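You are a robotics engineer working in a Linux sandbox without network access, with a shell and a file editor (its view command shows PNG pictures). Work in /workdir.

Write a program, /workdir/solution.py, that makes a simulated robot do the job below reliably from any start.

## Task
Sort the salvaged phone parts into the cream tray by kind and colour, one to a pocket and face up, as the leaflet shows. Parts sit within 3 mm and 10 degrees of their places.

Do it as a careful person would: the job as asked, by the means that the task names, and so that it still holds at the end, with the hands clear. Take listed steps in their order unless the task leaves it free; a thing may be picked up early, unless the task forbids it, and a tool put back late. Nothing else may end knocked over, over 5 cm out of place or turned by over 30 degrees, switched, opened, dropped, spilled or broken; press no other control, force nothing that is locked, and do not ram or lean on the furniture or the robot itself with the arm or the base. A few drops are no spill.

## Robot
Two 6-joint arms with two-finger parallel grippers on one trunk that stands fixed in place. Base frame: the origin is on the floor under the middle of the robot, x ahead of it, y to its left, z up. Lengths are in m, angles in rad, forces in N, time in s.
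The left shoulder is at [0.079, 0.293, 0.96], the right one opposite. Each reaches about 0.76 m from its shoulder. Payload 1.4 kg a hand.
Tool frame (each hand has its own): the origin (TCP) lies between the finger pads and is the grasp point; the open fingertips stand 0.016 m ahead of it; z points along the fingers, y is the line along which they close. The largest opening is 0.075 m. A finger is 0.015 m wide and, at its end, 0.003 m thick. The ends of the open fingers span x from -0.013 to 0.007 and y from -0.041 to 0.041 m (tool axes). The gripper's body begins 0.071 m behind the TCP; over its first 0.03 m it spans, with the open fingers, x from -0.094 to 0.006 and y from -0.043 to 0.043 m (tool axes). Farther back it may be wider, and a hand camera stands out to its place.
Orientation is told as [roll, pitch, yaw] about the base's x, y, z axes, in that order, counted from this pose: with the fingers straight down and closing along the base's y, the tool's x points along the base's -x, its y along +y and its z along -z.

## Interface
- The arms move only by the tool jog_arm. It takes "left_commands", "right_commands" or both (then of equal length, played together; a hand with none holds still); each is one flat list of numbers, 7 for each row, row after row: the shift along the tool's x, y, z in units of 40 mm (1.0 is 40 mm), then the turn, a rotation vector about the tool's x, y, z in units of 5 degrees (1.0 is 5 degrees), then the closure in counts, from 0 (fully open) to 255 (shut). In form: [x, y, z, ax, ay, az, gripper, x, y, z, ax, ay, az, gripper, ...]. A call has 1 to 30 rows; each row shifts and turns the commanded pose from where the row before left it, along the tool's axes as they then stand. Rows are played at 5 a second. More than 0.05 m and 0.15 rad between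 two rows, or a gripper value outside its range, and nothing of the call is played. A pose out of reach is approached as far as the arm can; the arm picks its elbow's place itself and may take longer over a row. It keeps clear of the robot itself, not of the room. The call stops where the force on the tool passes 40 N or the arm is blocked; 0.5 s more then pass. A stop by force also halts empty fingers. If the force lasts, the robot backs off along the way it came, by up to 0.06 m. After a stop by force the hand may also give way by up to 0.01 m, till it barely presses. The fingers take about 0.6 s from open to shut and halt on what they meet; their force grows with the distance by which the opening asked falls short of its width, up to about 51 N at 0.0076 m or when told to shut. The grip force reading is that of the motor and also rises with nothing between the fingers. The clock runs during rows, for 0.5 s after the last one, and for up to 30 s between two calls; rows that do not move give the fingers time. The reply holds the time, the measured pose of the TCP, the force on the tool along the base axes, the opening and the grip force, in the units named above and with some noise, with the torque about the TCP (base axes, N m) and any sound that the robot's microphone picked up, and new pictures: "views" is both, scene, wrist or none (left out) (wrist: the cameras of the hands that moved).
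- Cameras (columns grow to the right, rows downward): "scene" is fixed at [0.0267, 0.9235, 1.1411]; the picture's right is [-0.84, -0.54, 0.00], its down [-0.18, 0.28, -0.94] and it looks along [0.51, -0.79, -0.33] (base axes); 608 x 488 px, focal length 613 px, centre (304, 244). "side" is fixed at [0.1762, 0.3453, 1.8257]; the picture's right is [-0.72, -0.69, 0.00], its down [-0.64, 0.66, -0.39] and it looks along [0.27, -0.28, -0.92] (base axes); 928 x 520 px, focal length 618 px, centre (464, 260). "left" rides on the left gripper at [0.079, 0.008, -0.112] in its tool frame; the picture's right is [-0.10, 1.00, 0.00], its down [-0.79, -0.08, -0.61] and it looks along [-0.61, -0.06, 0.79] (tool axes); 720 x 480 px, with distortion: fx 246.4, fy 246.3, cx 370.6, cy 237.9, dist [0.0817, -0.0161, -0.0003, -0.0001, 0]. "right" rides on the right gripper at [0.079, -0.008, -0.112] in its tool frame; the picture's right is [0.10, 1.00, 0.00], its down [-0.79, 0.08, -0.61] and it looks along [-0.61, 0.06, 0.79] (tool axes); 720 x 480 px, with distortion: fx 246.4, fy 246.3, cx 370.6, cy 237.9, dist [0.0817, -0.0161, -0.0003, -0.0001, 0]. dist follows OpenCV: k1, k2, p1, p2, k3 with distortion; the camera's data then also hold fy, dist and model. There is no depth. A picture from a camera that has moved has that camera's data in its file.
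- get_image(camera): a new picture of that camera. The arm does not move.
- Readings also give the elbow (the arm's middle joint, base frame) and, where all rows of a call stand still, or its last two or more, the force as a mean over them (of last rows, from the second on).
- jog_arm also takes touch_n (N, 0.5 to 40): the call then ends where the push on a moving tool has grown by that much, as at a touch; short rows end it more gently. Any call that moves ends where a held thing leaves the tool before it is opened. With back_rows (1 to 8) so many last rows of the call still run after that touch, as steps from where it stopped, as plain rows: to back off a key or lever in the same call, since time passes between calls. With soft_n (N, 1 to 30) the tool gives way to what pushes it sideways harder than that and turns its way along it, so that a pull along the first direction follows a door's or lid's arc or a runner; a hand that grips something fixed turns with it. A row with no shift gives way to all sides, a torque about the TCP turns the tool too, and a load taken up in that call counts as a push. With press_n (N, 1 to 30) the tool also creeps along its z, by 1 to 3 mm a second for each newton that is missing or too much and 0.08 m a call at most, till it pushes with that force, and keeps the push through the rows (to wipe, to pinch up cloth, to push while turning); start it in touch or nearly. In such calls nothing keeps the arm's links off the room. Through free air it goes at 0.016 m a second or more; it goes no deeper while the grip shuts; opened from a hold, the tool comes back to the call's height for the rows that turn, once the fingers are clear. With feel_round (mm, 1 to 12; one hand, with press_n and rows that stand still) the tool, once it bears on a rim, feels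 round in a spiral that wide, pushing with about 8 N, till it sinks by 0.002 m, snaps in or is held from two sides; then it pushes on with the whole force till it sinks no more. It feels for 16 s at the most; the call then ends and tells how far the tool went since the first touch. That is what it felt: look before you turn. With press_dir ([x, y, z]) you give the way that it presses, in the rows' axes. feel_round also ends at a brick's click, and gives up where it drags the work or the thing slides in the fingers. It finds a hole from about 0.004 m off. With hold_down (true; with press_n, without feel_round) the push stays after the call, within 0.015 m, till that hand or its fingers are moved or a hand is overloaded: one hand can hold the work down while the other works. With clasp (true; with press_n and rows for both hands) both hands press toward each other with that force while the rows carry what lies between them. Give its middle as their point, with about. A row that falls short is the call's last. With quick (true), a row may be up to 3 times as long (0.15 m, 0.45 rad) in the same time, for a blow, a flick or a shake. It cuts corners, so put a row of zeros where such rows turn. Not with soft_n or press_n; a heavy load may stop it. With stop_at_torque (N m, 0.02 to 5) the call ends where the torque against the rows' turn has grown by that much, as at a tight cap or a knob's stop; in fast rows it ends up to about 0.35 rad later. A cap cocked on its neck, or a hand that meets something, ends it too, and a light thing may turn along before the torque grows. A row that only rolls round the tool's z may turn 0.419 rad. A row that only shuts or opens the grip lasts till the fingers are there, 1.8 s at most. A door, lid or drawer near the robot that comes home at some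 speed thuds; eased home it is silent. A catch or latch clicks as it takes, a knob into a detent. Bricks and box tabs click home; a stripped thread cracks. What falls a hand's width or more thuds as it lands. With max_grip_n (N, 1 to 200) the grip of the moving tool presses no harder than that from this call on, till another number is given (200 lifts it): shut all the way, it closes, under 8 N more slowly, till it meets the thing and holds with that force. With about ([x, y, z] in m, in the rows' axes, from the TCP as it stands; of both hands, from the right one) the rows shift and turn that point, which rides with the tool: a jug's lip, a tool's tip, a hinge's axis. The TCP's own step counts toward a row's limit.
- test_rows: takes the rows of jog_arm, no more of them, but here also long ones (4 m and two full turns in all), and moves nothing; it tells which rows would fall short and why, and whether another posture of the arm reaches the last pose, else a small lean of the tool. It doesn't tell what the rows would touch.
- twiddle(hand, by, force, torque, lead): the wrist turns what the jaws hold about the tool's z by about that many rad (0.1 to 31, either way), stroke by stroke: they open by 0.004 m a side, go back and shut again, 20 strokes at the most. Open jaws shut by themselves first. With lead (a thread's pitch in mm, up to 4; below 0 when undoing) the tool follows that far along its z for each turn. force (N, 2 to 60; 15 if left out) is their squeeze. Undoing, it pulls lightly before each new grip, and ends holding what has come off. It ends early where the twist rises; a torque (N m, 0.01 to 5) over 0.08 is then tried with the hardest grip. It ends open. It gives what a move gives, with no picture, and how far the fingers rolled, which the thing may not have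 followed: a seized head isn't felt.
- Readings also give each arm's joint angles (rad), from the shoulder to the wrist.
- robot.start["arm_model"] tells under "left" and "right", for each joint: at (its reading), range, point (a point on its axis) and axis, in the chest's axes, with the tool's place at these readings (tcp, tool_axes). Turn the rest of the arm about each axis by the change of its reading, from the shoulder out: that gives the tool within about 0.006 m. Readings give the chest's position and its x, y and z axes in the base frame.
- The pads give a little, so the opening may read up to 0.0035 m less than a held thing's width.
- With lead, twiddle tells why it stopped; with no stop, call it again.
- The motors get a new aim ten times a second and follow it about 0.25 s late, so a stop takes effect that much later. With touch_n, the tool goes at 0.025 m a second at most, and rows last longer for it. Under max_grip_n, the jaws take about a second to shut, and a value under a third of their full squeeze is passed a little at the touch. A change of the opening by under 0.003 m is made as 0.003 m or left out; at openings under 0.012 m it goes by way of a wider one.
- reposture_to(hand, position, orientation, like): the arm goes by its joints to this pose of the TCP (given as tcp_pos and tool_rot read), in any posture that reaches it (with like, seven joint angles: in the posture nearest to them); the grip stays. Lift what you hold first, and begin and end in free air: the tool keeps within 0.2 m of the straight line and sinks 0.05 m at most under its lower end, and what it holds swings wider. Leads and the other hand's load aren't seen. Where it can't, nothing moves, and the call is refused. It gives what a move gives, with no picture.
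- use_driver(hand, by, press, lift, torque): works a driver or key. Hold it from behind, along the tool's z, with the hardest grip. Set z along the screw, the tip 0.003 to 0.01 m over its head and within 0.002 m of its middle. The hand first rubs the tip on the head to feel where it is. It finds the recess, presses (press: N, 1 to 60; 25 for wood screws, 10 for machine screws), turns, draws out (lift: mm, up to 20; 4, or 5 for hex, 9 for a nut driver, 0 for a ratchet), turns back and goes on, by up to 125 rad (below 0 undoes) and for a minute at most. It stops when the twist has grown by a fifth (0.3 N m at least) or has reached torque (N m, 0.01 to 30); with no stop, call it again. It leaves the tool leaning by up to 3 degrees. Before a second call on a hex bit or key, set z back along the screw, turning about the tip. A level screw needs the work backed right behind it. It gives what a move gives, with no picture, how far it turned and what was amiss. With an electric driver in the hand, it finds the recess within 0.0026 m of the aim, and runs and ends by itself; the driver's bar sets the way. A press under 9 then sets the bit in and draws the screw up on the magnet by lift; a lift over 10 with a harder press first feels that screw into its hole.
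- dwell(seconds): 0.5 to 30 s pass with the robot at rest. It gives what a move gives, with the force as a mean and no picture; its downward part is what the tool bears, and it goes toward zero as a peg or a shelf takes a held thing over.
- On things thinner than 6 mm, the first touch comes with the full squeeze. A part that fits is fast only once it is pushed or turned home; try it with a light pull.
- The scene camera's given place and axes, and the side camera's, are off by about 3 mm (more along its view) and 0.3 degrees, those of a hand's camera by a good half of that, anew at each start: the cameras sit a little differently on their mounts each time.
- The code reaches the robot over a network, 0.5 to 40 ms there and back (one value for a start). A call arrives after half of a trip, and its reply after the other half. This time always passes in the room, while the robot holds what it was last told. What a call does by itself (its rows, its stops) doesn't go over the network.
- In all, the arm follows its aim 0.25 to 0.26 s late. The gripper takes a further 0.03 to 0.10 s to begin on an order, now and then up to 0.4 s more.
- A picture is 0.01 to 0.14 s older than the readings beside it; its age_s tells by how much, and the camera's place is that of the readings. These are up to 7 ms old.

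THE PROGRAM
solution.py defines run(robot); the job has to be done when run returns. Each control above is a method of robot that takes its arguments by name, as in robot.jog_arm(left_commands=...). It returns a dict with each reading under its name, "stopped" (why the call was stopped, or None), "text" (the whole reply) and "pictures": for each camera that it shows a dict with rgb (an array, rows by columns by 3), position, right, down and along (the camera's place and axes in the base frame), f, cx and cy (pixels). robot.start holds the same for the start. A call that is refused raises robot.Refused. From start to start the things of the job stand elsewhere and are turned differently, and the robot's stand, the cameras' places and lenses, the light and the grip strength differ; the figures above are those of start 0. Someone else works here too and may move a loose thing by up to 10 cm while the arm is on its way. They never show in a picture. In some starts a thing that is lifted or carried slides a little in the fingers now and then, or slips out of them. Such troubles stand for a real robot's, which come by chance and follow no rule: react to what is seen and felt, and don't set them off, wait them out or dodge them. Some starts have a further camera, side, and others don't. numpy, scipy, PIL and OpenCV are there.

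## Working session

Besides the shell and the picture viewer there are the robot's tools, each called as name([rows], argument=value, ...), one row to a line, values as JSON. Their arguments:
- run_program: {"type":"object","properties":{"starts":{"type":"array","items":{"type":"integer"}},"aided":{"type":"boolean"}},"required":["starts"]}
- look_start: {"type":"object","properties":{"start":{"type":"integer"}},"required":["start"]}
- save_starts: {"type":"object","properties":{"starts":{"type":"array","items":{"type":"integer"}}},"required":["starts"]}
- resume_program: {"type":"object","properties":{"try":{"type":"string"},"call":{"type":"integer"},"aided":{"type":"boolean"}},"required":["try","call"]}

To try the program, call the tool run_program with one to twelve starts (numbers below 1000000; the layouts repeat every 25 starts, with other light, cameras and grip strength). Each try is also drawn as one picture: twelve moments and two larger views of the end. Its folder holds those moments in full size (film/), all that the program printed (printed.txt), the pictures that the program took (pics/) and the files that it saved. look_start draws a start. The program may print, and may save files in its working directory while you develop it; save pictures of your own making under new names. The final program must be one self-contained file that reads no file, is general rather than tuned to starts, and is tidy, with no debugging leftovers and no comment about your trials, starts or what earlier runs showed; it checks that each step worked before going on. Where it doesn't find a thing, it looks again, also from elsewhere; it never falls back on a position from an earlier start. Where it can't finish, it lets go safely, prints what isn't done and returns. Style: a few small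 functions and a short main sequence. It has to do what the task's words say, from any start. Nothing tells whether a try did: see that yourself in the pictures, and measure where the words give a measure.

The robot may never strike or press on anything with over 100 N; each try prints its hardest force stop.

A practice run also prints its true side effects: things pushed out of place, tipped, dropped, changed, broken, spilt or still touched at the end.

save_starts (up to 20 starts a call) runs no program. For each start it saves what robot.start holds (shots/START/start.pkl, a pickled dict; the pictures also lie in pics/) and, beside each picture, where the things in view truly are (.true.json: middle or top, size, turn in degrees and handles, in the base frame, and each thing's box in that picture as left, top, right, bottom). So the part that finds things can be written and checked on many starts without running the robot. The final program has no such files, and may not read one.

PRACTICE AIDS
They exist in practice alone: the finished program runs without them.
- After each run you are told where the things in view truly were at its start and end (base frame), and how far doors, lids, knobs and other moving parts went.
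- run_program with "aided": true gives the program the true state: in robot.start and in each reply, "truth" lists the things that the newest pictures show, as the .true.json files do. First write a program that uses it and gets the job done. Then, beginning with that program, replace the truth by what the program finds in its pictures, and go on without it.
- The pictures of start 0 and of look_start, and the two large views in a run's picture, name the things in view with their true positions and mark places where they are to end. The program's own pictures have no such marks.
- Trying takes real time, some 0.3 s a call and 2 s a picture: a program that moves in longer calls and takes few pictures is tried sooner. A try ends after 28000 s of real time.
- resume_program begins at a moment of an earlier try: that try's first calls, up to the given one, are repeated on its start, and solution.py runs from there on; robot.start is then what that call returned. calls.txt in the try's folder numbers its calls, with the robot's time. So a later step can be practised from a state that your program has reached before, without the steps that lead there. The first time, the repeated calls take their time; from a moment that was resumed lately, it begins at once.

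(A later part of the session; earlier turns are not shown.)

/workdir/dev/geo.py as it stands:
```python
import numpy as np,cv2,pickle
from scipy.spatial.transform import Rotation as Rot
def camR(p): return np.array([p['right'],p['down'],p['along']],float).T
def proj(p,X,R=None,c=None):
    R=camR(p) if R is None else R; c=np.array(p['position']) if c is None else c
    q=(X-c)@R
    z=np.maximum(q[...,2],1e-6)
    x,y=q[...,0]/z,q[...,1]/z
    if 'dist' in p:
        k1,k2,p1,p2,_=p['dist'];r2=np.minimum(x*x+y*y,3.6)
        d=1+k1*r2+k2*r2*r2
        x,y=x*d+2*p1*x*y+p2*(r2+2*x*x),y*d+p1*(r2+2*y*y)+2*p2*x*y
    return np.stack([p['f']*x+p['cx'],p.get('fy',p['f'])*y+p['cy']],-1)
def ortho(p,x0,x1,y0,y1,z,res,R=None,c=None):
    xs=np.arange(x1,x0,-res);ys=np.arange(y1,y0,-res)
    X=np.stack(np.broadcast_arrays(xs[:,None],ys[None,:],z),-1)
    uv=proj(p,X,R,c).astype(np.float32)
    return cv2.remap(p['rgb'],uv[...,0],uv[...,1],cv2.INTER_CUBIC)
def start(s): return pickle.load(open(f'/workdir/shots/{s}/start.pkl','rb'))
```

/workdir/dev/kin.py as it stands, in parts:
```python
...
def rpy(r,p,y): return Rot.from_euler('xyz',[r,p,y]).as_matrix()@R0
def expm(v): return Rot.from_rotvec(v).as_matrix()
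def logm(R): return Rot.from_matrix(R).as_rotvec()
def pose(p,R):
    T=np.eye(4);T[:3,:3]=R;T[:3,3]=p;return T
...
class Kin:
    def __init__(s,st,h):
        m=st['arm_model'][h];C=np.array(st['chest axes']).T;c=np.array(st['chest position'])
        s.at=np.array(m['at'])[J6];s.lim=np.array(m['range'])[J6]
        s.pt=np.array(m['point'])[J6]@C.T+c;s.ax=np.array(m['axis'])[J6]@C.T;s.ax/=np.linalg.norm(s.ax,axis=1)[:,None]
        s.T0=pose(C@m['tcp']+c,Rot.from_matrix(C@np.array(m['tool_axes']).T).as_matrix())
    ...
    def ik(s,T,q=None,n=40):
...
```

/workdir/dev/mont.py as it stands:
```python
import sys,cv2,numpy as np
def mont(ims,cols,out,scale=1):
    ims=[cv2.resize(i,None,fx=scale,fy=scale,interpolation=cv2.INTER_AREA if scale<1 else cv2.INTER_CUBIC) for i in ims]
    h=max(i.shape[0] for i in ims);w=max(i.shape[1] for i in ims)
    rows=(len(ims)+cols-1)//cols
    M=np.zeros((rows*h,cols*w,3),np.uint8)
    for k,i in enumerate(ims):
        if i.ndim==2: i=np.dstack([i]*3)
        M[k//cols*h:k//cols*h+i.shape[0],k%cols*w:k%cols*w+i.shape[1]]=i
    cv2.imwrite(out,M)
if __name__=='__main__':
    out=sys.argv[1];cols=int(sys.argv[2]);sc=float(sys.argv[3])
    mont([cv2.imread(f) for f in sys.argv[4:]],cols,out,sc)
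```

View /workdir/dev/m1.png

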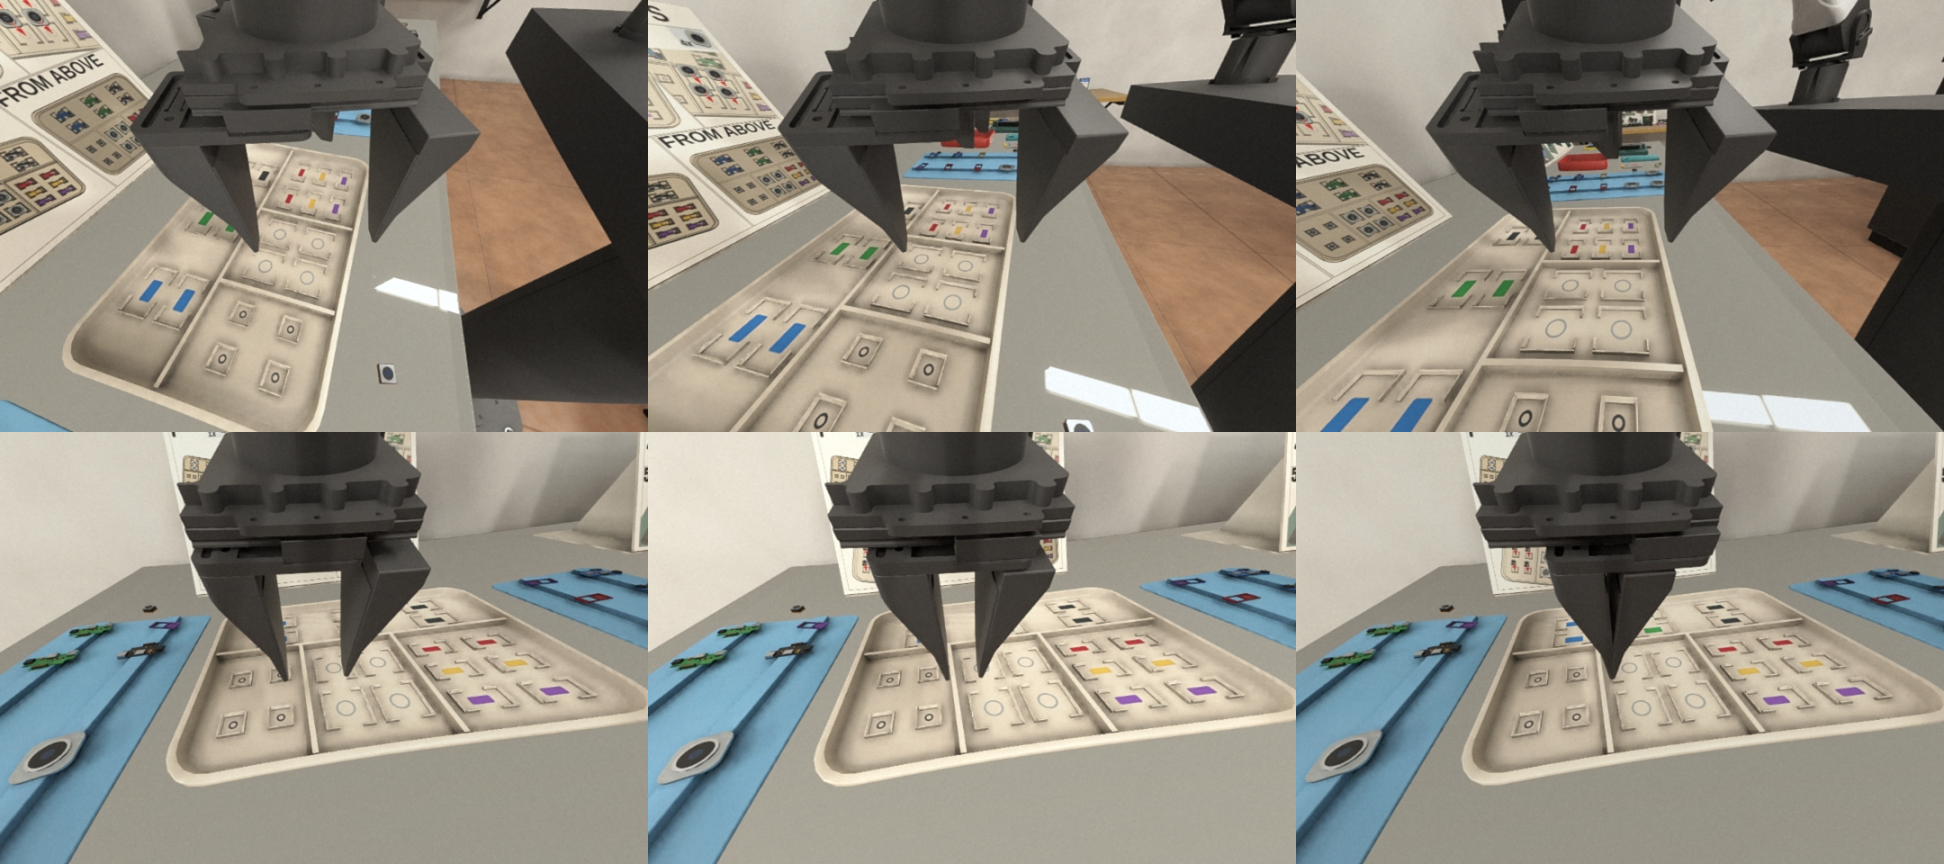

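View /workdir/dev/m2.png

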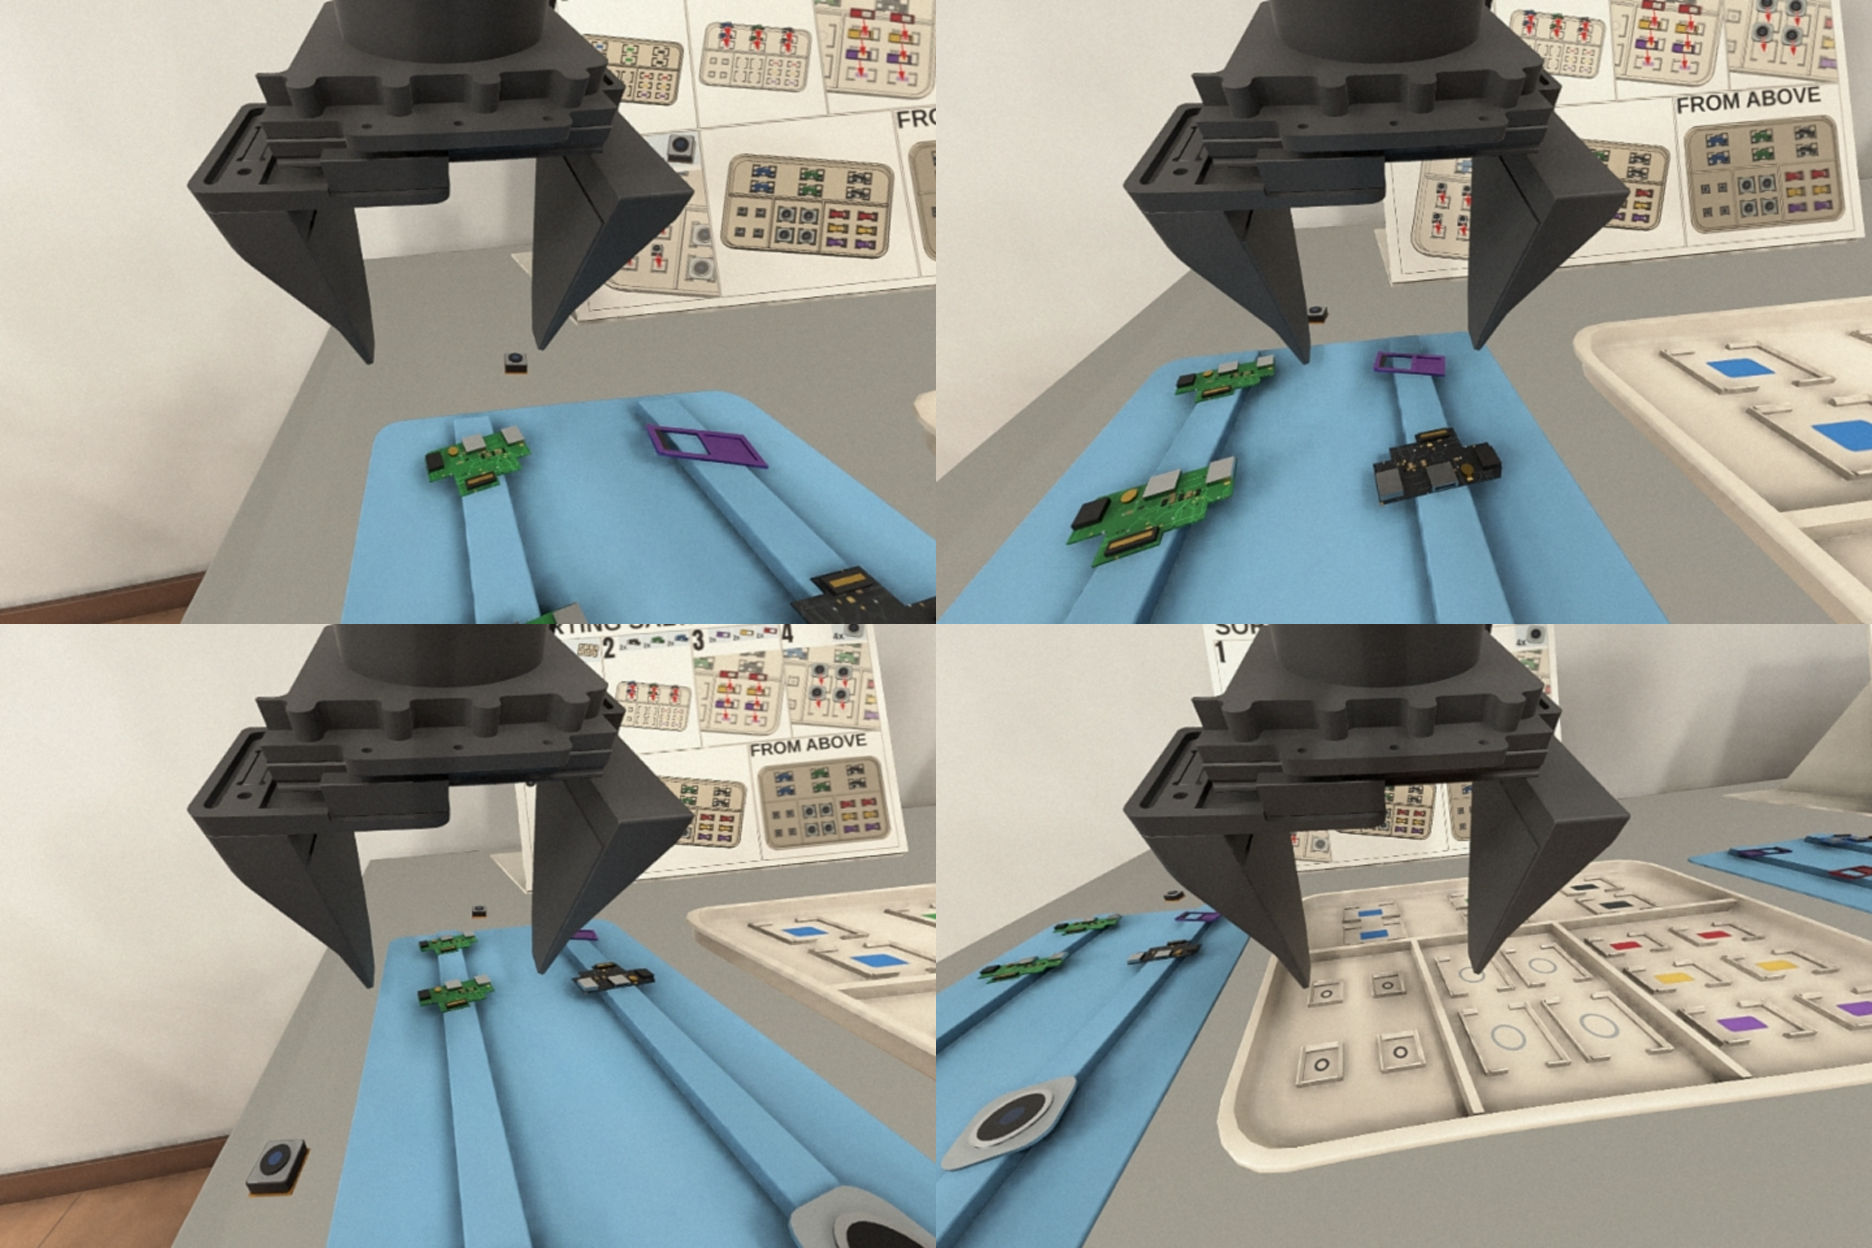

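```bash
cd /workdir/dev; cat > t6.py <<'E'
from geo import *
from mont import mont
np.set_printoptions(precision=4,suppress=True,linewidth=200)
res=0.0005
def blobs(o):
    hsv=cv2.cvtColor(o,cv2.COLOR_RGB2HSV)
    bg=cv2.medianBlur(o,61).astype(float)+1
    d=np.abs(np.log((o+1.)/bg)).max(2)
    m=cv2.morphologyEx((d>0.35).astype(np.uint8),cv2.MORPH_OPEN,np.ones((9,9),np.uint8))
    n,lab,stt,c=cv2.connectedComponentsWithStats(m)
    return np.array([(0.7-c[i][1]*res,0.4-c[i][0]*res,stt[i,3]*res,stt[i,2]*res) for i in range(1,n) if 300<stt[i,4]<1300])
G=np.array([(x,y) for x in (0.087,0.048) for y in (0.1,0,-0.1)]+[(x,y) for x in(-0.0075,-0.043,-0.078) for y in(-0.065,-0.124)])
out=[];ims=[]
for s in [1,2,9,10,11,13,16,17,18,20,21,22,23,24]:
    p=start(s)['pictures']['side']
    o=ortho(p,0.25,0.7,-0.25,0.4,0.723,res);b=blobs(o)
    best=max(((np.linalg.norm((G+c-G[1])[:,None]-b[:,:2],axis=2).min(1)<0.004).sum(),tuple(c-G[1])) for c in b[:,:2])
    D=np.linalg.norm((G+best[1])[:,None]-b[:,:2],axis=2);j=D.argmin(1);ok=D.min(1)<0.004
    r=b[j].copy();r[~ok]=np.nan;c=np.nanmean(r[:,:2]-G,0);r[:,:2]-=c;out.append(r);print(s,best[0],c)
    ims.append(ortho(p,c[0]-0.14,c[0]+0.14001,c[1]-0.19,c[1]+0.19001,0.723,0.00025)[:1120,:1520])
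print(np.nanmean(out,0)*1e3);print(np.nanstd(out,0)[:,:2].T*1e3)
cv2.imwrite('m1.png',np.mean(ims,0).astype(np.uint8)[...,::-1])
E
python3 t6.py
```

```text
1 12 [0.5358 0.0107]
2 12 [0.4807 0.0606]
9 10 [0.4853 0.0556]
10 12 [0.5307 0.0083]
11 12 [0.4807 0.1625]
13 10 [0.5289 0.0659]
16 11 [0.477  0.0594]
17 10 [ 0.4841 -0.044 ]
18 12 [0.4315 0.0556]
20 11 [0.5339 0.0131]
21 10 [0.481  0.0625]
22 12 [0.5308 0.0071]
23 10 [0.4338 0.1103]
24 10 [0.5305 0.008 ]
[[  86.8962  100.5948   11.       21.3571]
 [  86.8944    0.2002   10.9643   21.3214]
 [  86.9145 -100.3004   10.9286   21.1429]
 [  47.8252  100.6074   10.8214   21.3571]
 [  47.8714    0.1543   10.7143   21.1071]
 [  47.8192 -100.2666   10.6786   21.25  ]
 [  -7.519   -65.075     6.9286   17.0714]
 [  -7.5258 -124.3125    7.       17.1429]
 [ -42.6476  -65.2274    6.3333   15.4167]
 [ -42.5804 -124.247     6.25     16.125 ]
 [ -77.812   -65.0932    6.5714   16.7857]
 [ -77.7548 -124.2705    6.6786   16.8214]]
[[0.3452 0.2332 0.1733 0.3123 0.1407 0.1213 0.0864 0.1619 0.1563 0.2647 0.2398 0.2864]
 [0.2893 0.1441 0.2869 0.3015 0.1297 0.176  0.1362 0.1666 0.2585 0.2362 0.1588 0.1871]]
```

View /workdir/dev/m1.png

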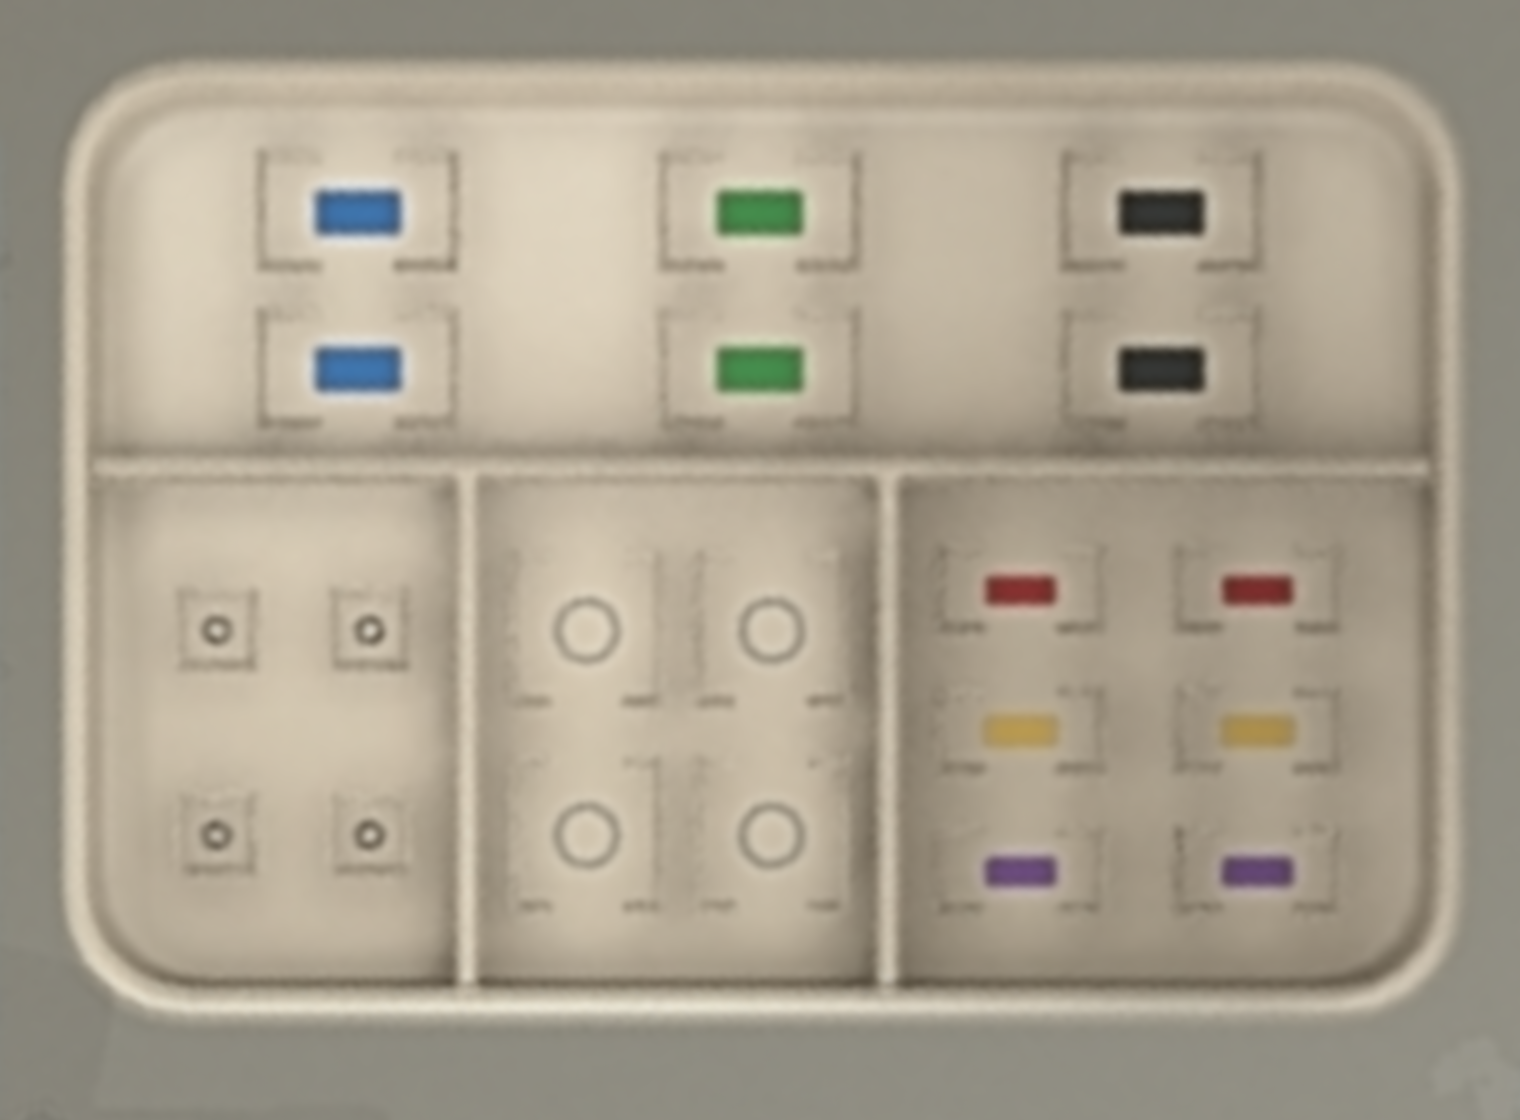

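```bash
cd /workdir/dev; cat > edge.py <<'E'
import numpy as np,cv2
from kin import *
from geo import camR,proj
np.set_printoptions(precision=3,suppress=True,linewidth=200)
def campose(p): return pose(p['position'],Rot.from_matrix(camR(p)).as_matrix())
def pj(p,T,X): return proj(p,X,T[:3,:3],T[:3,3])
def samp(img,uv):
    uv=uv.astype(np.float32);return cv2.remap(img,uv[...,0],uv[...,1],cv2.INTER_CUBIC)
def rect(cx,cy,sx,sy,z,n=4,m=0.7):
    P=[];N=[]
    for s in(1,-1):
        for t in np.linspace(-m,m,n): P+=[(cx+s*sx/2,cy+t*sy/2,z),(cx+t*sx/2,cy+s*sy/2,z)];N+=[(s,0,0),(0,s,0)]
    return np.array(P)*1e-3,np.array(N,float)
def ring(cx,cy,r,z,n=16):
    a=np.arange(n)*2*np.pi/n;N=np.c_[np.cos(a),np.sin(a),0*a];return (np.array([cx,cy,z])+r*N)*1e-3,N
LAB=[(x,y,10.6,21.0) for x in(86.9,47.85) for y in(100.45,0,-100.45)]+[(x,y,6.6,16.8) for x in(-7.5,-42.65,-77.8) for y in(-65.3,-124.45)]
RING=[(x,y,7.6) for x in(-17.5,-68.75) for y in(43.1,-2.95)]+[(x,y,3.0) for x in(-17.5,-68.75) for y in(135.6,97.35)]
def traymodel(lab=LAB,rg=RING):
    L=[rect(*l,0) for l in lab]+[ring(*r,0) for r in rg]
    return np.vstack([l[0] for l in L]),np.vstack([l[1] for l in L]),np.repeat(np.arange(20),16)
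def normals(p,T,P,N):
    uv=pj(p,T,P);t=pj(p,T,P+1e-4*np.cross([0,0,1],N))-uv;n=np.c_[t[:,1],-t[:,0]];n/=np.linalg.norm(n,axis=1)[:,None]+1e-12
    n*=np.sign(((pj(p,T,P+1e-4*N)-uv)*n).sum(1))[:,None];return uv,n
def peak(S,s):
    k=np.clip(S.argmax(1),1,len(s)-2);i=np.arange(len(S));a,b,c=S[i,k-1],S[i,k],S[i,k+1]
    return s[k]+np.clip((a-c)/(2*np.minimum(a-2*b+c,-1e-9)),-1,1)*(s[1]-s[0]),b,(b>a)&(b>c)
def moved(T,d): return pose(T[:3,3]+d[:3],expm(d[3:])@T[:3,:3])
def gripmask(pics):
    mx=np.percentile([p['rgb'].mean(2) for p in pics],90,axis=0)
    return cv2.dilate((mx<105).astype(np.uint8),np.ones((9,9),np.uint8))
def measure(p,T,P,N,ids,r,mask):
    img=cv2.GaussianBlur(p['rgb'].astype(np.float32),(0,0),0.7)
    uv,n=normals(p,T,P,N);s=np.arange(-r,r+0.1,0.5)
    pr=samp(img,uv[:,None]+s[:,None]*n[:,None]).min(2) if 0 else samp(img,uv[:,None]+s[:,None]*n[:,None])
    g=np.where(((ids==8)|(ids==9))[:,None],pr[...,2],np.where(((ids==6)|(ids==7)|(ids==10)|(ids==11))[:,None],pr[...,1],pr[...,0]))
    S=np.where((ids<12)[:,None],np.gradient(g,axis=1)*2,cv2.GaussianBlur(g,(9,1),2,sigmaY=0.01)*3-g*3)
    d,b,ok=peak(S,s)
    u=np.clip(np.round(uv).astype(int),0,[719,479])
    ok&=(b>np.where(ids<12,12,5))&(uv>4).all(1)&(uv<[715,475]).all(1)&(mask[u[:,1],u[:,0]]==0)
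    return uv+d[:,None]*n,n,ok
def refine(p,T,P,N,ids,mask,rs=(5,3,2,2)):
    for r in rs:
        m,n,ok=measure(p,T,P,N,ids,r,mask)
        for it in range(4):
            uv=pj(p,T,P);e=((m-uv)*n).sum(1)
            J=np.array([((pj(p,moved(T,d*1e-5),P)-uv)*n).sum(1)/1e-5 for d in np.eye(6)]).T
            w=ok/(1+(e/(0.2*r))**2)
            T=moved(T,np.linalg.solve(J.T@(w[:,None]*J)+np.eye(6)*10,J.T@(w*e)))
    return T,e,ok,m,n
def coarse(p,T,mask,lab=LAB):
    # rotation search on colour likelihood
    f=np.log(p['rgb']+8.).astype(np.float32);f=f-cv2.medianBlur(np.clip(f*40,0,255).astype(np.uint8),41)/np.float32(40)
    col=np.array([(-1.1,-.6,-.1),(-1,-.4,-1),(-1.4,-1.3,-1.2)]*2+[(-.2,-1.3,-1.1)]*2+[(0,-.2,-.8)]*2+[(-.5,-.9,-.1)]*2)
    C=np.array([(l[0],l[1],0) for l in lab])*1e-3
    maps=[cv2.GaussianBlur(np.exp(-((f-c)**2).sum(2)/0.12).astype(np.float32)*(mask==0),(0,0),3) for c in col]
    rng=np.random.default_rng(0);best=(0,T)
    for sc in(1,0.4,0.15):
        D=rng.normal(size=(3000,6))*np.array([.006]*3+[.05]*3)*sc;D[0]=0;T=best[1]
        Rs=expm(D[:,3:])@T[:3,:3];uv=proj(p,C[None],Rs,(T[:3,3]+D[:,:3])[:,None])
        s=sum(np.sqrt(np.maximum(samp(maps[i],uv[None,:,i])[0],0)) for i in range(12));k=s.argmax();best=(s[k],moved(T,D[k]))
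    return best[1]
E
cat > t7.py <<'E'
from edge import *
import pickle
st,LOG=pickle.load(open('/workdir/runs/006_start2/log.pkl','rb'))
O=pose([0.4807,0.0606,0.723],np.eye(3));P,N,ids=traymodel();res=[]
for h in('left','right'):
    mask=gripmask([l['o']['pictures'][h] for l in LOG if l['h']==h and l['tag'] in('tray','lmat','rmat')])
    K=Kin(st,h);cv2.imwrite(f'mask_{h}.png',mask)
    for i,l in enumerate(LOG):
        if l['h']!=h or l['tag'] not in('tray','fing'): continue
        p=l['o']['pictures'][h];T0=np.linalg.inv(O)@campose(p)
        T=coarse(p,T0,mask);T,e,ok,m,n=refine(p,T,P,N,ids,mask)
        tool=pose(l['o'][h+'_tcp_pos'],rpy(*l['o'][h+'_tool_rot']));X=np.linalg.inv(campose(p))@tool
        tt=O@T@X;q=K.ik(tt,l['mq'])[0]
        print(i,h[0],ok.sum(),'%.2f'%np.sqrt(np.median(e[ok]**2)),np.round((tt-tool)[:3,3]*1e3,1),np.round(np.degrees(logm(tt[:3,:3]@tool[:3,:3].T)),1),'dq',np.round((q-l['mq'])*1e3),'lag',np.round((l['q']-l['mq'])*1e3),np.round(l['mq'],2))
        res.append((h,p,T,ok.sum()))
pickle.dump(res,open('trayviews.pkl','wb'))
E
python3 t7.py
```

```text
27 l 272 0.29 [ 1.4  7.7 -5.8] [ 1.9  0.9 -1.8] dq [-11.  24. -15.  11.   9. -49.] lag [  6. -10.   9. -11.  12.   8.] [0.41 0.53 2.   0.26 1.72 0.38]
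28 l 274 0.31 [ 3.8  8.9 -7.3] [ 2.7  0.5 -1.6] dq [-12.  29. -18.  11.  15. -51.] lag [ 8.  8. -9.  5. 14. 10.] [0.63 0.61 1.87 0.26 1.84 0.57]
29 l 270 0.30 [ 5.2 10.8 -9.3] [ 3.1  0.2 -1.7] dq [-15.  27.  -9.   1.  15. -60.] lag [ 4.  2.  8. -7. 10.  2.] [0.8  0.75 1.62 0.35 1.96 0.72]
30 l 143 0.48 [-3.5  8.9 -2.1] [ 2.8  1.7 -1.2] dq [ -5.  10. -18.  46.  21. -37.] lag [ -2. -20.   5.   2.  -6.  -2.] [0.38 0.65 1.83 0.21 1.75 0.34]
31 l 124 0.49 [-1.1  7.5 -5.9] [3.7 0.4 0.5] dq [  7.  24. -22.  36.  51. -10.] lag [  4.   7. -11.   9.  10.   7.] [0.58 0.72 1.71 0.21 1.87 0.49]
32 l 180 0.24 [ 4.4  9.6 -9.2] [ 3.3  0.5 -1.6] dq [-12.  30. -22.  13.  12. -58.] lag [  1.   9. -11.   5.   7.   2.] [0.74 0.85 1.48 0.29 1.99 0.62]
33 l 85 0.32 [ 0.1  7.8 -6.1] [ 2.2  1.9 -2. ] dq [-10.  27. -35.  42.  -0. -52.] lag [ -2. -22.   7.   3.  -8.  -5.] [0.34 0.78 1.63 0.19 1.76 0.29]
34 l 56 0.18 [  7.   11.8 -11.6] [ 2.5  0.1 -2.1] dq [-21.  33. -10. -22.  -2. -72.] lag [ 3.  8. -6.  0.  4.  4.] [0.52 0.84 1.51 0.19 1.89 0.43]
35 l 74 0.35 [ 4.2  9.9 -8.9] [ 3.1  1.2 -2. ] dq [-16.  30. -31.  25.  -5. -63.] lag [  7.  15. -15.  12.  15.  11.] [0.67 0.97 1.29 0.24 2.   0.52]
36 l 0 nan [  6.7  24.8 -12.7] [ 2.2  3.7 -2. ] dq [-49.  64. -97.  90. -32. -81.] lag [ -2. -14. -14.  15. -11.  -6.] [0.31 0.92 1.41 0.17 1.77 0.25]
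37 l 12 0.06 [ 12.7   0.6 -14.7] [ -3.7 -10.8 -11.7] dq [ -42.  -16.  254. -483. -164. -192.] lag [ 2.  6. -9.  8.  7. 10.] [0.48 0.99 1.28 0.17 1.89 0.35]
38 l 5 0.01 [ 30.   -4.8 -33.9] [13.6  3.   9.4] dq [  33.  442. -800.  581.  246.   73.] lag [ 6.  7. -3.  7.  8.  7.] [0.62 1.14 1.   0.25 2.01 0.44]
39 l 156 0.61 [-2.3  5.8 -3.2] [ 1.8 -0.  -0.7] dq [  2.  -0.  15.  -2.  29. -10.] lag [ -6. -19.   3.   8. -12.  -8.] [0.44 0.99 1.15 1.01 1.58 0.44]
40 l 245 0.33 [ 6.6  7.6 -4.6] [ 1.2  0.6 -1.8] dq [-13.  39. -52.  32.  15. -44.] lag [ 7. -7.  9. -7. -5. -8.] [ 0.5   0.99  1.13  1.03  1.58 -0.29]
41 l 125 0.49 [3.  9.8 0.4] [ 2.3 -0.5 -0.4] dq [ -7.   5.  -2.  11.  39. -13.] lag [  6. -25.  12.  -3.  -3.  -3.] [ 0.55  0.93  1.27  0.96  1.57 -0.94]
42 l 140 0.38 [4.9 7.9 4.4] [ 2.6  0.2 -1.4] dq [ -5.  26. -60.  56.  39. -30.] lag [ -3.  15. -21.  18.  -4.  -4.] [ 0.47  1.05  1.    1.08  1.58 -1.03]
43 l 236 0.34 [ 2.   5.  -4.7] [ 1.2  0.6 -2.1] dq [ -2.  46. -71.  42.  17. -39.] lag [ -6. -23.  20. -10.  -7.   8.] [0.36 1.22 0.7  1.23 1.58 0.35]
44 l 131 0.34 [ 1.2  2.2 -1.8] [ 1.4  3.  -2. ] dq [  -1.  100. -184.  141.    9.  -36.] lag [ -5. -33.  26. -15.  -3.   8.] [0.31 1.08 0.98 1.1  1.57 1.1 ]
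45 l 49 0.50 [ 0.8  7.8 -6.6] [ 1.4  1.8 -1.8] dq [-11.  48. -66.  55.  16. -42.] lag [ -5. -23.   9.  -1.  -5.   6.] [0.3  0.95 1.23 0.98 1.58 1.69]
46 l 252 0.37 [ 2.6  7.2 -4.3] [ 1.1  0.6 -1.7] dq [ -9.  25. -25.  17.  15. -38.] lag [  3. -24.  11.  -4.  -3.  -7.] [0.37 0.86 1.41 0.9  1.57 0.38]
47 l 213 0.30 [ 1.3  6.2 -6.6] [ 2.1  0.4 -1.3] dq [ -3.  25. -10.   4.  22. -32.] lag [  2. -20.   7.   1.   8.   5.] [0.49 0.55 1.89 0.45 1.7  0.47]
91 l 240 0.21 [ 4.3  5.4 -3.5] [ 1.1  0.4 -1.8] dq [ -8.  22. -15.   8.  14. -40.] lag [  5.  11. -17.  16.   6.   0.] [ 0.46  0.43  1.7   1.    1.56 -0.23]
92 l 211 0.35 [ 1.4  3.  -6.3] [ 1.6 -0.8 -0.8] dq [  6.   9.  16. -22.  32.  -8.] lag [  35.   63.  -70.   20.    8. -104.] [ 0.57  0.62  1.5   1.01  1.56 -0.59]
93 l 279 0.28 [ 4.6  5.1 -6.9] [ 1.7 -0.1 -2. ] dq [ -7.  31. -20.  12.  15. -48.] lag [   9.   48.  -65.   34.  -39. -109.] [ 0.48  0.43  1.95  0.46  1.32 -0.66]
94 l 167 0.51 [ 4.6 10.9 -2.2] [ 1.6  0.7 -1.4] dq [-24.  23. -37.  57.   5. -57.] lag [  18.   81. -104.   64.  -39. -108.] [ 0.45  0.5   1.89  0.44  1.18 -0.87]
74 r 270 0.30 [-1.8  1.  -1.5] [ 1.2 -1.4 -0.3] dq [  3. -19.  49. -60.  -0.  10.] lag [ 1. 12.  1.  5.  9.  5.] [0.62 0.65 1.76 0.39 1.79 0.58]
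75 r 270 0.31 [-1.8  1.2 -3.3] [ 1.3 -1.1 -0.1] dq [  4. -16.  53. -64.   1.   6.] lag [ 5.  5.  1.  1. 10.  8.] [0.81 0.83 1.45 0.5  1.92 0.74]
76 r 163 0.30 [-3.7  2.7 -1.6] [ 1.  -1.5 -0.2] dq [  9. -22.  59. -66.   4.  12.] lag [ -2. -18.   7.  -8. -10.  -7.] [0.55 0.83 1.51 0.37 1.84 0.49]
77 r 113 0.26 [-4.6  1.7 -0.4] [ 1.2 -0.5 -0.1] dq [  6. -25.  54. -44.  -5.  12.] lag [ 3.  8.  3. -3.  9.  9.] [0.73 0.98 1.2  0.46 1.96 0.62]
78 r 22 0.18 [ 10.7  24.2 -13.2] [ 1.6 -5.9  0.9] dq [  38.   42.   24. -167.   36.    4.] lag [ -7. -32.  14.  -8. -18. -12.] [0.51 0.98 1.28 0.36 1.87 0.43]
79 r 58 0.19 [ 0.5  4.  -4.7] [ 0.8 -1.5 -0.3] dq [  7.  -4.  40. -63.  11.   8.] lag [  2.  13. -14.   6.  12.   4.] [0.67 1.13 0.96 0.46 1.98 0.54]
80 r 242 0.26 [-2.8  1.9 -2.4] [ 1.4 -1.1  0.3] dq [  5. -21.  52. -61.  -6.   2.] lag [ -2. -14.   4.  11.  -5.  12.] [0.66 0.69 1.64 0.57 1.76 0.63]
numpy/_core/fromnumeric.py:3860: RuntimeWarning: Mean of empty slice.
  return _methods._mean(a, axis=axis, dtype=dtype,
numpy/_core/_methods.py:144: RuntimeWarning: invalid value encountered in scalar divide
  ret = ret.dtype.type(ret / rcount)
```

```bash
cd /workdir/dev; cat > t8.py <<'E'
from edge import *
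import pickle
from scipy.optimize import least_squares
st,LOG=pickle.load(open('/workdir/runs/006_start2/log.pkl','rb'))
O=pose([0.4807,0.0606,0.723],np.eye(3));P,N,ids=traymodel();V=[]
OFF={'left':np.array([-12,28,-18,11,14,-50])*1e-3,'right':np.array([4,-19,51,-62,0,8])*1e-3}
for h in('left','right'):
    mask=cv2.imread(f'mask_{h}.png',0);K=Kin(st,h)
    for i,l in enumerate(LOG):
        if l['h']!=h or l['tag'] not in('tray','fing'): continue
        p=l['o']['pictures'][h];X=np.linalg.inv(K.fk(l['mq']))@campose(p)
        T=np.linalg.inv(O)@K.fk(l['mq']+OFF[h])@X
        T,e,ok,m,n=refine(p,T,P,N,ids,mask,(7,5,3,2,2))
        V.append(dict(i=i,h=h,p=p,T=T,ok=ok,m=m,n=n,X=X,l=l,K=K,mask=mask))
def model(g):
    lab=[(x,y,g[0],g[1]) for x in(86.9,g[2]) for y in(100.3,0,-100.3)]+[(x,y,g[3],g[4]) for x in g[5:8] for y in g[8:10]]
    rg=[(x,y,g[10]) for x in g[11:13] for y in g[13:15]]+[(x,y,g[15]) for x in g[11:13] for y in g[16:18]]
    return traymodel(lab,rg)
g=np.array([10.6,21,47.85,6.6,16.8,-7.5,-42.65,-77.8,-65.3,-124.45,7.6,-17.5,-68.75,43.1,-2.95,3,135.6,97.35,0,0,0,0])
def cam(p,g):
    p=dict(p);p['cx']+=g[18];p['cy']+=g[19];p['f']+=g[20];p['fy']+=g[21];return p
for rnd in range(3):
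    def res(x):
        P,N,_=model(x[:22]);return np.concatenate([((v['m']-pj(cam(v['p'],x),moved(v['T'],x[22+6*k:28+6*k]*1e-3),P))*v['n']).sum(1)[v['ok']] for k,v in enumerate(V)]+[x[22:]*0.01])
    r=least_squares(res,np.r_[g,np.zeros(6*len(V))],loss='cauchy',f_scale=0.3,max_nfev=8);g=r.x[:22];print(g,np.median(np.abs(r.fun)))
    P,N,_=model(g)
    for k,v in enumerate(V):
        v['T'],v['e'],v['ok'],v['m'],v['n']=refine(cam(v['p'],g),moved(v['T'],r.x[22+6*k:28+6*k]*1e-3),P,N,ids,v['mask'],(2,2))
for v in V:
    l=v['l'];K=v['K'];tt=O@v['T']@np.linalg.inv(v['X']);q=K.ik(tt,l['mq'])[0];v['pc']=cam(v['p'],g)
    print(v['i'],v['h'][0],v['ok'].sum(),'%.2f'%np.median(np.abs(v['e'][v['ok']])),'dq',np.round((q-l['mq'])*1e3),'lag',np.round((l['q']-l['mq'])*1e3),np.round(l['mq'],2))
pickle.dump(V,open('trayviews.pkl','wb'))
E
time python3 t8.py
```

```text
[  11.13    21.628   47.819    7.299   17.501   -7.477  -42.589  -77.706  -65.254 -124.362    7.401  -17.543  -68.758   43.072   -3.093    3.083  135.615   97.2      0.041   -0.012    0.094    0.001] 0.15568069424986947
[  11.405   21.857   47.788    7.569   17.872   -7.434  -42.552  -77.63   -65.213 -124.267    7.319  -17.501  -68.703   43.03    -3.111    2.814  135.52    97.274   -0.017    0.01     0.236    0.043] 0.08446373052499337
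[  11.435   21.886   47.817    7.603   17.922   -7.311  -42.414  -77.496  -65.184 -124.358    7.289  -17.368  -68.53    43.092   -3.038    2.749  135.458   97.33    -0.263   -0.22    -0.146   -0.366] 0.07057536852718309
27 l 272 0.08 dq [-11.  28. -19.  11.   8. -49.] lag [  6. -10.   9. -11.  12.   8.] [0.41 0.53 2.   0.26 1.72 0.38]
28 l 274 0.07 dq [-14.  30. -19.  10.  10. -55.] lag [ 8.  8. -9.  5. 14. 10.] [0.63 0.61 1.87 0.26 1.84 0.57]
29 l 279 0.08 dq [-16.  31. -19.   9.  13. -59.] lag [ 4.  2.  8. -7. 10.  2.] [0.8  0.75 1.62 0.35 1.96 0.72]
30 l 251 0.11 dq [ -6.  31. -25.  15.   7. -50.] lag [ -2. -20.   5.   2.  -6.  -2.] [0.38 0.65 1.83 0.21 1.75 0.34]
31 l 247 0.09 dq [-13.  29. -22.  13.   8. -55.] lag [  4.   7. -11.   9.  10.   7.] [0.58 0.72 1.71 0.21 1.87 0.49]
32 l 198 0.09 dq [-14.  33. -26.  13.  10. -59.] lag [  1.   9. -11.   5.   7.   2.] [0.74 0.85 1.48 0.29 1.99 0.62]
33 l 40 0.20 dq [ -6.  25. -30.  43.  37. -34.] lag [ -2. -22.   7.   3.  -8.  -5.] [0.34 0.78 1.63 0.19 1.76 0.29]
34 l 112 0.07 dq [-11.  33. -32.  21.   6. -55.] lag [ 3.  8. -6.  0.  4.  4.] [0.52 0.84 1.51 0.19 1.89 0.43]
35 l 100 0.07 dq [-13.  37. -36.  21.   8. -59.] lag [  7.  15. -15.  12.  15.  11.] [0.67 0.97 1.29 0.24 2.   0.52]
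36 l 22 0.05 dq [-25.  16.   7. -20.   1. -68.] lag [ -2. -14. -14.  15. -11.  -6.] [0.31 0.92 1.41 0.17 1.77 0.25]
37 l 58 0.11 dq [-10.  35. -40.  25.   5. -55.] lag [ 2.  6. -9.  8.  7. 10.] [0.48 0.99 1.28 0.17 1.89 0.35]
38 l 37 0.10 dq [-15.  41. -48.  24.  -2. -63.] lag [ 6.  7. -3.  7.  8.  7.] [0.62 1.14 1.   0.25 2.01 0.44]
39 l 267 0.06 dq [ -4.  37. -44.  28.  15. -43.] lag [ -6. -19.   3.   8. -12.  -8.] [0.44 0.99 1.15 1.01 1.58 0.44]
40 l 243 0.06 dq [-12.  42. -54.  32.  15. -44.] lag [ 7. -7.  9. -7. -5. -8.] [ 0.5   0.99  1.13  1.03  1.58 -0.29]
41 l 257 0.05 dq [-13.  44. -54.  33.  16. -46.] lag [  6. -25.  12.  -3.  -3.  -3.] [ 0.55  0.93  1.27  0.96  1.57 -0.94]
42 l 143 0.35 dq [-16.   9.  -8.   7.  13. -45.] lag [ -3.  15. -21.  18.  -4.  -4.] [ 0.47  1.05  1.    1.08  1.58 -1.03]
43 l 86 0.39 dq [-19.  10.  12. -16.  14. -61.] lag [ -6. -23.  20. -10.  -7.   8.] [0.36 1.22 0.7  1.23 1.58 0.35]
44 l 211 0.05 dq [ -1.  41. -56.  36.  12. -40.] lag [ -5. -33.  26. -15.  -3.   8.] [0.31 1.08 0.98 1.1  1.57 1.1 ]
45 l 55 0.21 dq [ 13.  42. -70.  65.  50. -11.] lag [ -5. -23.   9.  -1.  -5.   6.] [0.3  0.95 1.23 0.98 1.58 1.69]
46 l 255 0.05 dq [-10.  30. -31.  19.  12. -42.] lag [  3. -24.  11.  -4.  -3.  -7.] [0.37 0.86 1.41 0.9  1.57 0.38]
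47 l 274 0.07 dq [-12.  29. -19.  11.  11. -49.] lag [  2. -20.   7.   1.   8.   5.] [0.49 0.55 1.89 0.45 1.7  0.47]
91 l 240 0.08 dq [ -9.  26. -17.   7.  13. -42.] lag [  5.  11. -17.  16.   6.   0.] [ 0.46  0.43  1.7   1.    1.56 -0.23]
92 l 284 0.06 dq [-12.  32. -27.  15.  15. -44.] lag [  35.   63.  -70.   20.    8. -104.] [ 0.57  0.62  1.5   1.01  1.56 -0.59]
93 l 280 0.07 dq [ -6.  33. -22.  13.  15. -48.] lag [   9.   48.  -65.   34.  -39. -109.] [ 0.48  0.43  1.95  0.46  1.32 -0.66]
94 l 254 0.06 dq [ -5.  33. -28.  20.  15. -48.] lag [  18.   81. -104.   64.  -39. -108.] [ 0.45  0.5   1.89  0.44  1.18 -0.87]
74 r 278 0.09 dq [  0. -17.  45. -57.  -4.   6.] lag [ 1. 12.  1.  5.  9.  5.] [0.62 0.65 1.76 0.39 1.79 0.58]
75 r 279 0.07 dq [  3. -15.  49. -59.  -0.   7.] lag [ 5.  5.  1.  1. 10.  8.] [0.81 0.83 1.45 0.5  1.92 0.74]
76 r 188 0.10 dq [  5. -19.  52. -60.  -4.   6.] lag [ -2. -18.   7.  -8. -10.  -7.] [0.55 0.83 1.51 0.37 1.84 0.49]
77 r 196 0.07 dq [  1. -22.  65. -68.  -2.   4.] lag [ 3.  8.  3. -3.  9.  9.] [0.73 0.98 1.2  0.46 1.96 0.62]
78 r 80 0.06 dq [  3. -21.  61. -65.  -5.   4.] lag [ -7. -32.  14.  -8. -18. -12.] [0.51 0.98 1.28 0.36 1.87 0.43]
79 r 48 0.30 dq [  19.  113. -215.  163.   77.   77.] lag [  2.  13. -14.   6.  12.   4.] [0.67 1.13 0.96 0.46 1.98 0.54]
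80 r 283 0.08 dq [  8. -16.  46. -56.  -0.   9.] lag [ -2. -14.   4.  11.  -5.  12.] [0.66 0.69 1.64 0.57 1.76 0.63]
real	0m10.720s
user	0m13.612s
sys	0m0.612s
```

```bash
cd /workdir/dev; cat > t9.py <<'E'
from edge import *
from geo import ortho
from mont import mont
import pickle
V=[v for v in pickle.load(open('trayviews.pkl','rb')) if np.median(np.abs(v['e'][v['ok']]))<0.12 and v['ok'].sum()>90]
def comp(V,cx,cy,hx,hy,z,res=0.0001,pw=3,grid=True,g=1.0):
    xs=cx+hx-np.arange(int(2*hx/res+1.5))*res;ys=cy+hy-np.arange(int(2*hy/res+1.5))*res
    X=np.stack(np.broadcast_arrays(xs[:,None],ys[None,:],z),-1);A=0;W=0;A2=0
    for v in V:
        uv=pj(v['pc'],v['T'],X).astype(np.float32)
        ok=cv2.remap(1-v['mask'],uv[...,0],uv[...,1],cv2.INTER_NEAREST)
        if ok.min()==0: continue
        d=(X[len(xs)//2,len(ys)//2]-v['T'][:3,3]);w=(abs(d[2])/np.linalg.norm(d)**3)**pw
        im=samp(v['pc']['rgb'].astype(np.float32),uv);im*=(200/np.median(im,axis=(0,1))) if g else 1
        A=A+w*im;W+=w
    A=A/W
    if g: A=(A-200)*2.2+180
    A=np.clip(A,0,255).astype(np.uint8)[...,::-1].copy()
    if grid:
        for k in range(-40,41):
            L=14 if k%5==0 else 6
            a=int(round(hx/res-k*0.001/res));b=int(round(hy/res-k*0.001/res))
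            cv2.line(A,(0,a),(L,a),(0,0,255));cv2.line(A,(b,0),(b,L),(0,0,255))
    return A
if __name__=='__main__':
  ims=[]
  for c in[(47.8,100.3),(-77.5,-65.2),(-68.5,43.1),(-68.5,135.5)]:
    for z in(0,0.002,0.003):
        ims.append(comp(V,c[0]*1e-3,c[1]*1e-3,0.021,0.03,z,pw=1))
  mont(ims,3,'m1.png')
E
python3 t9.py
```

```text
(no output)
```

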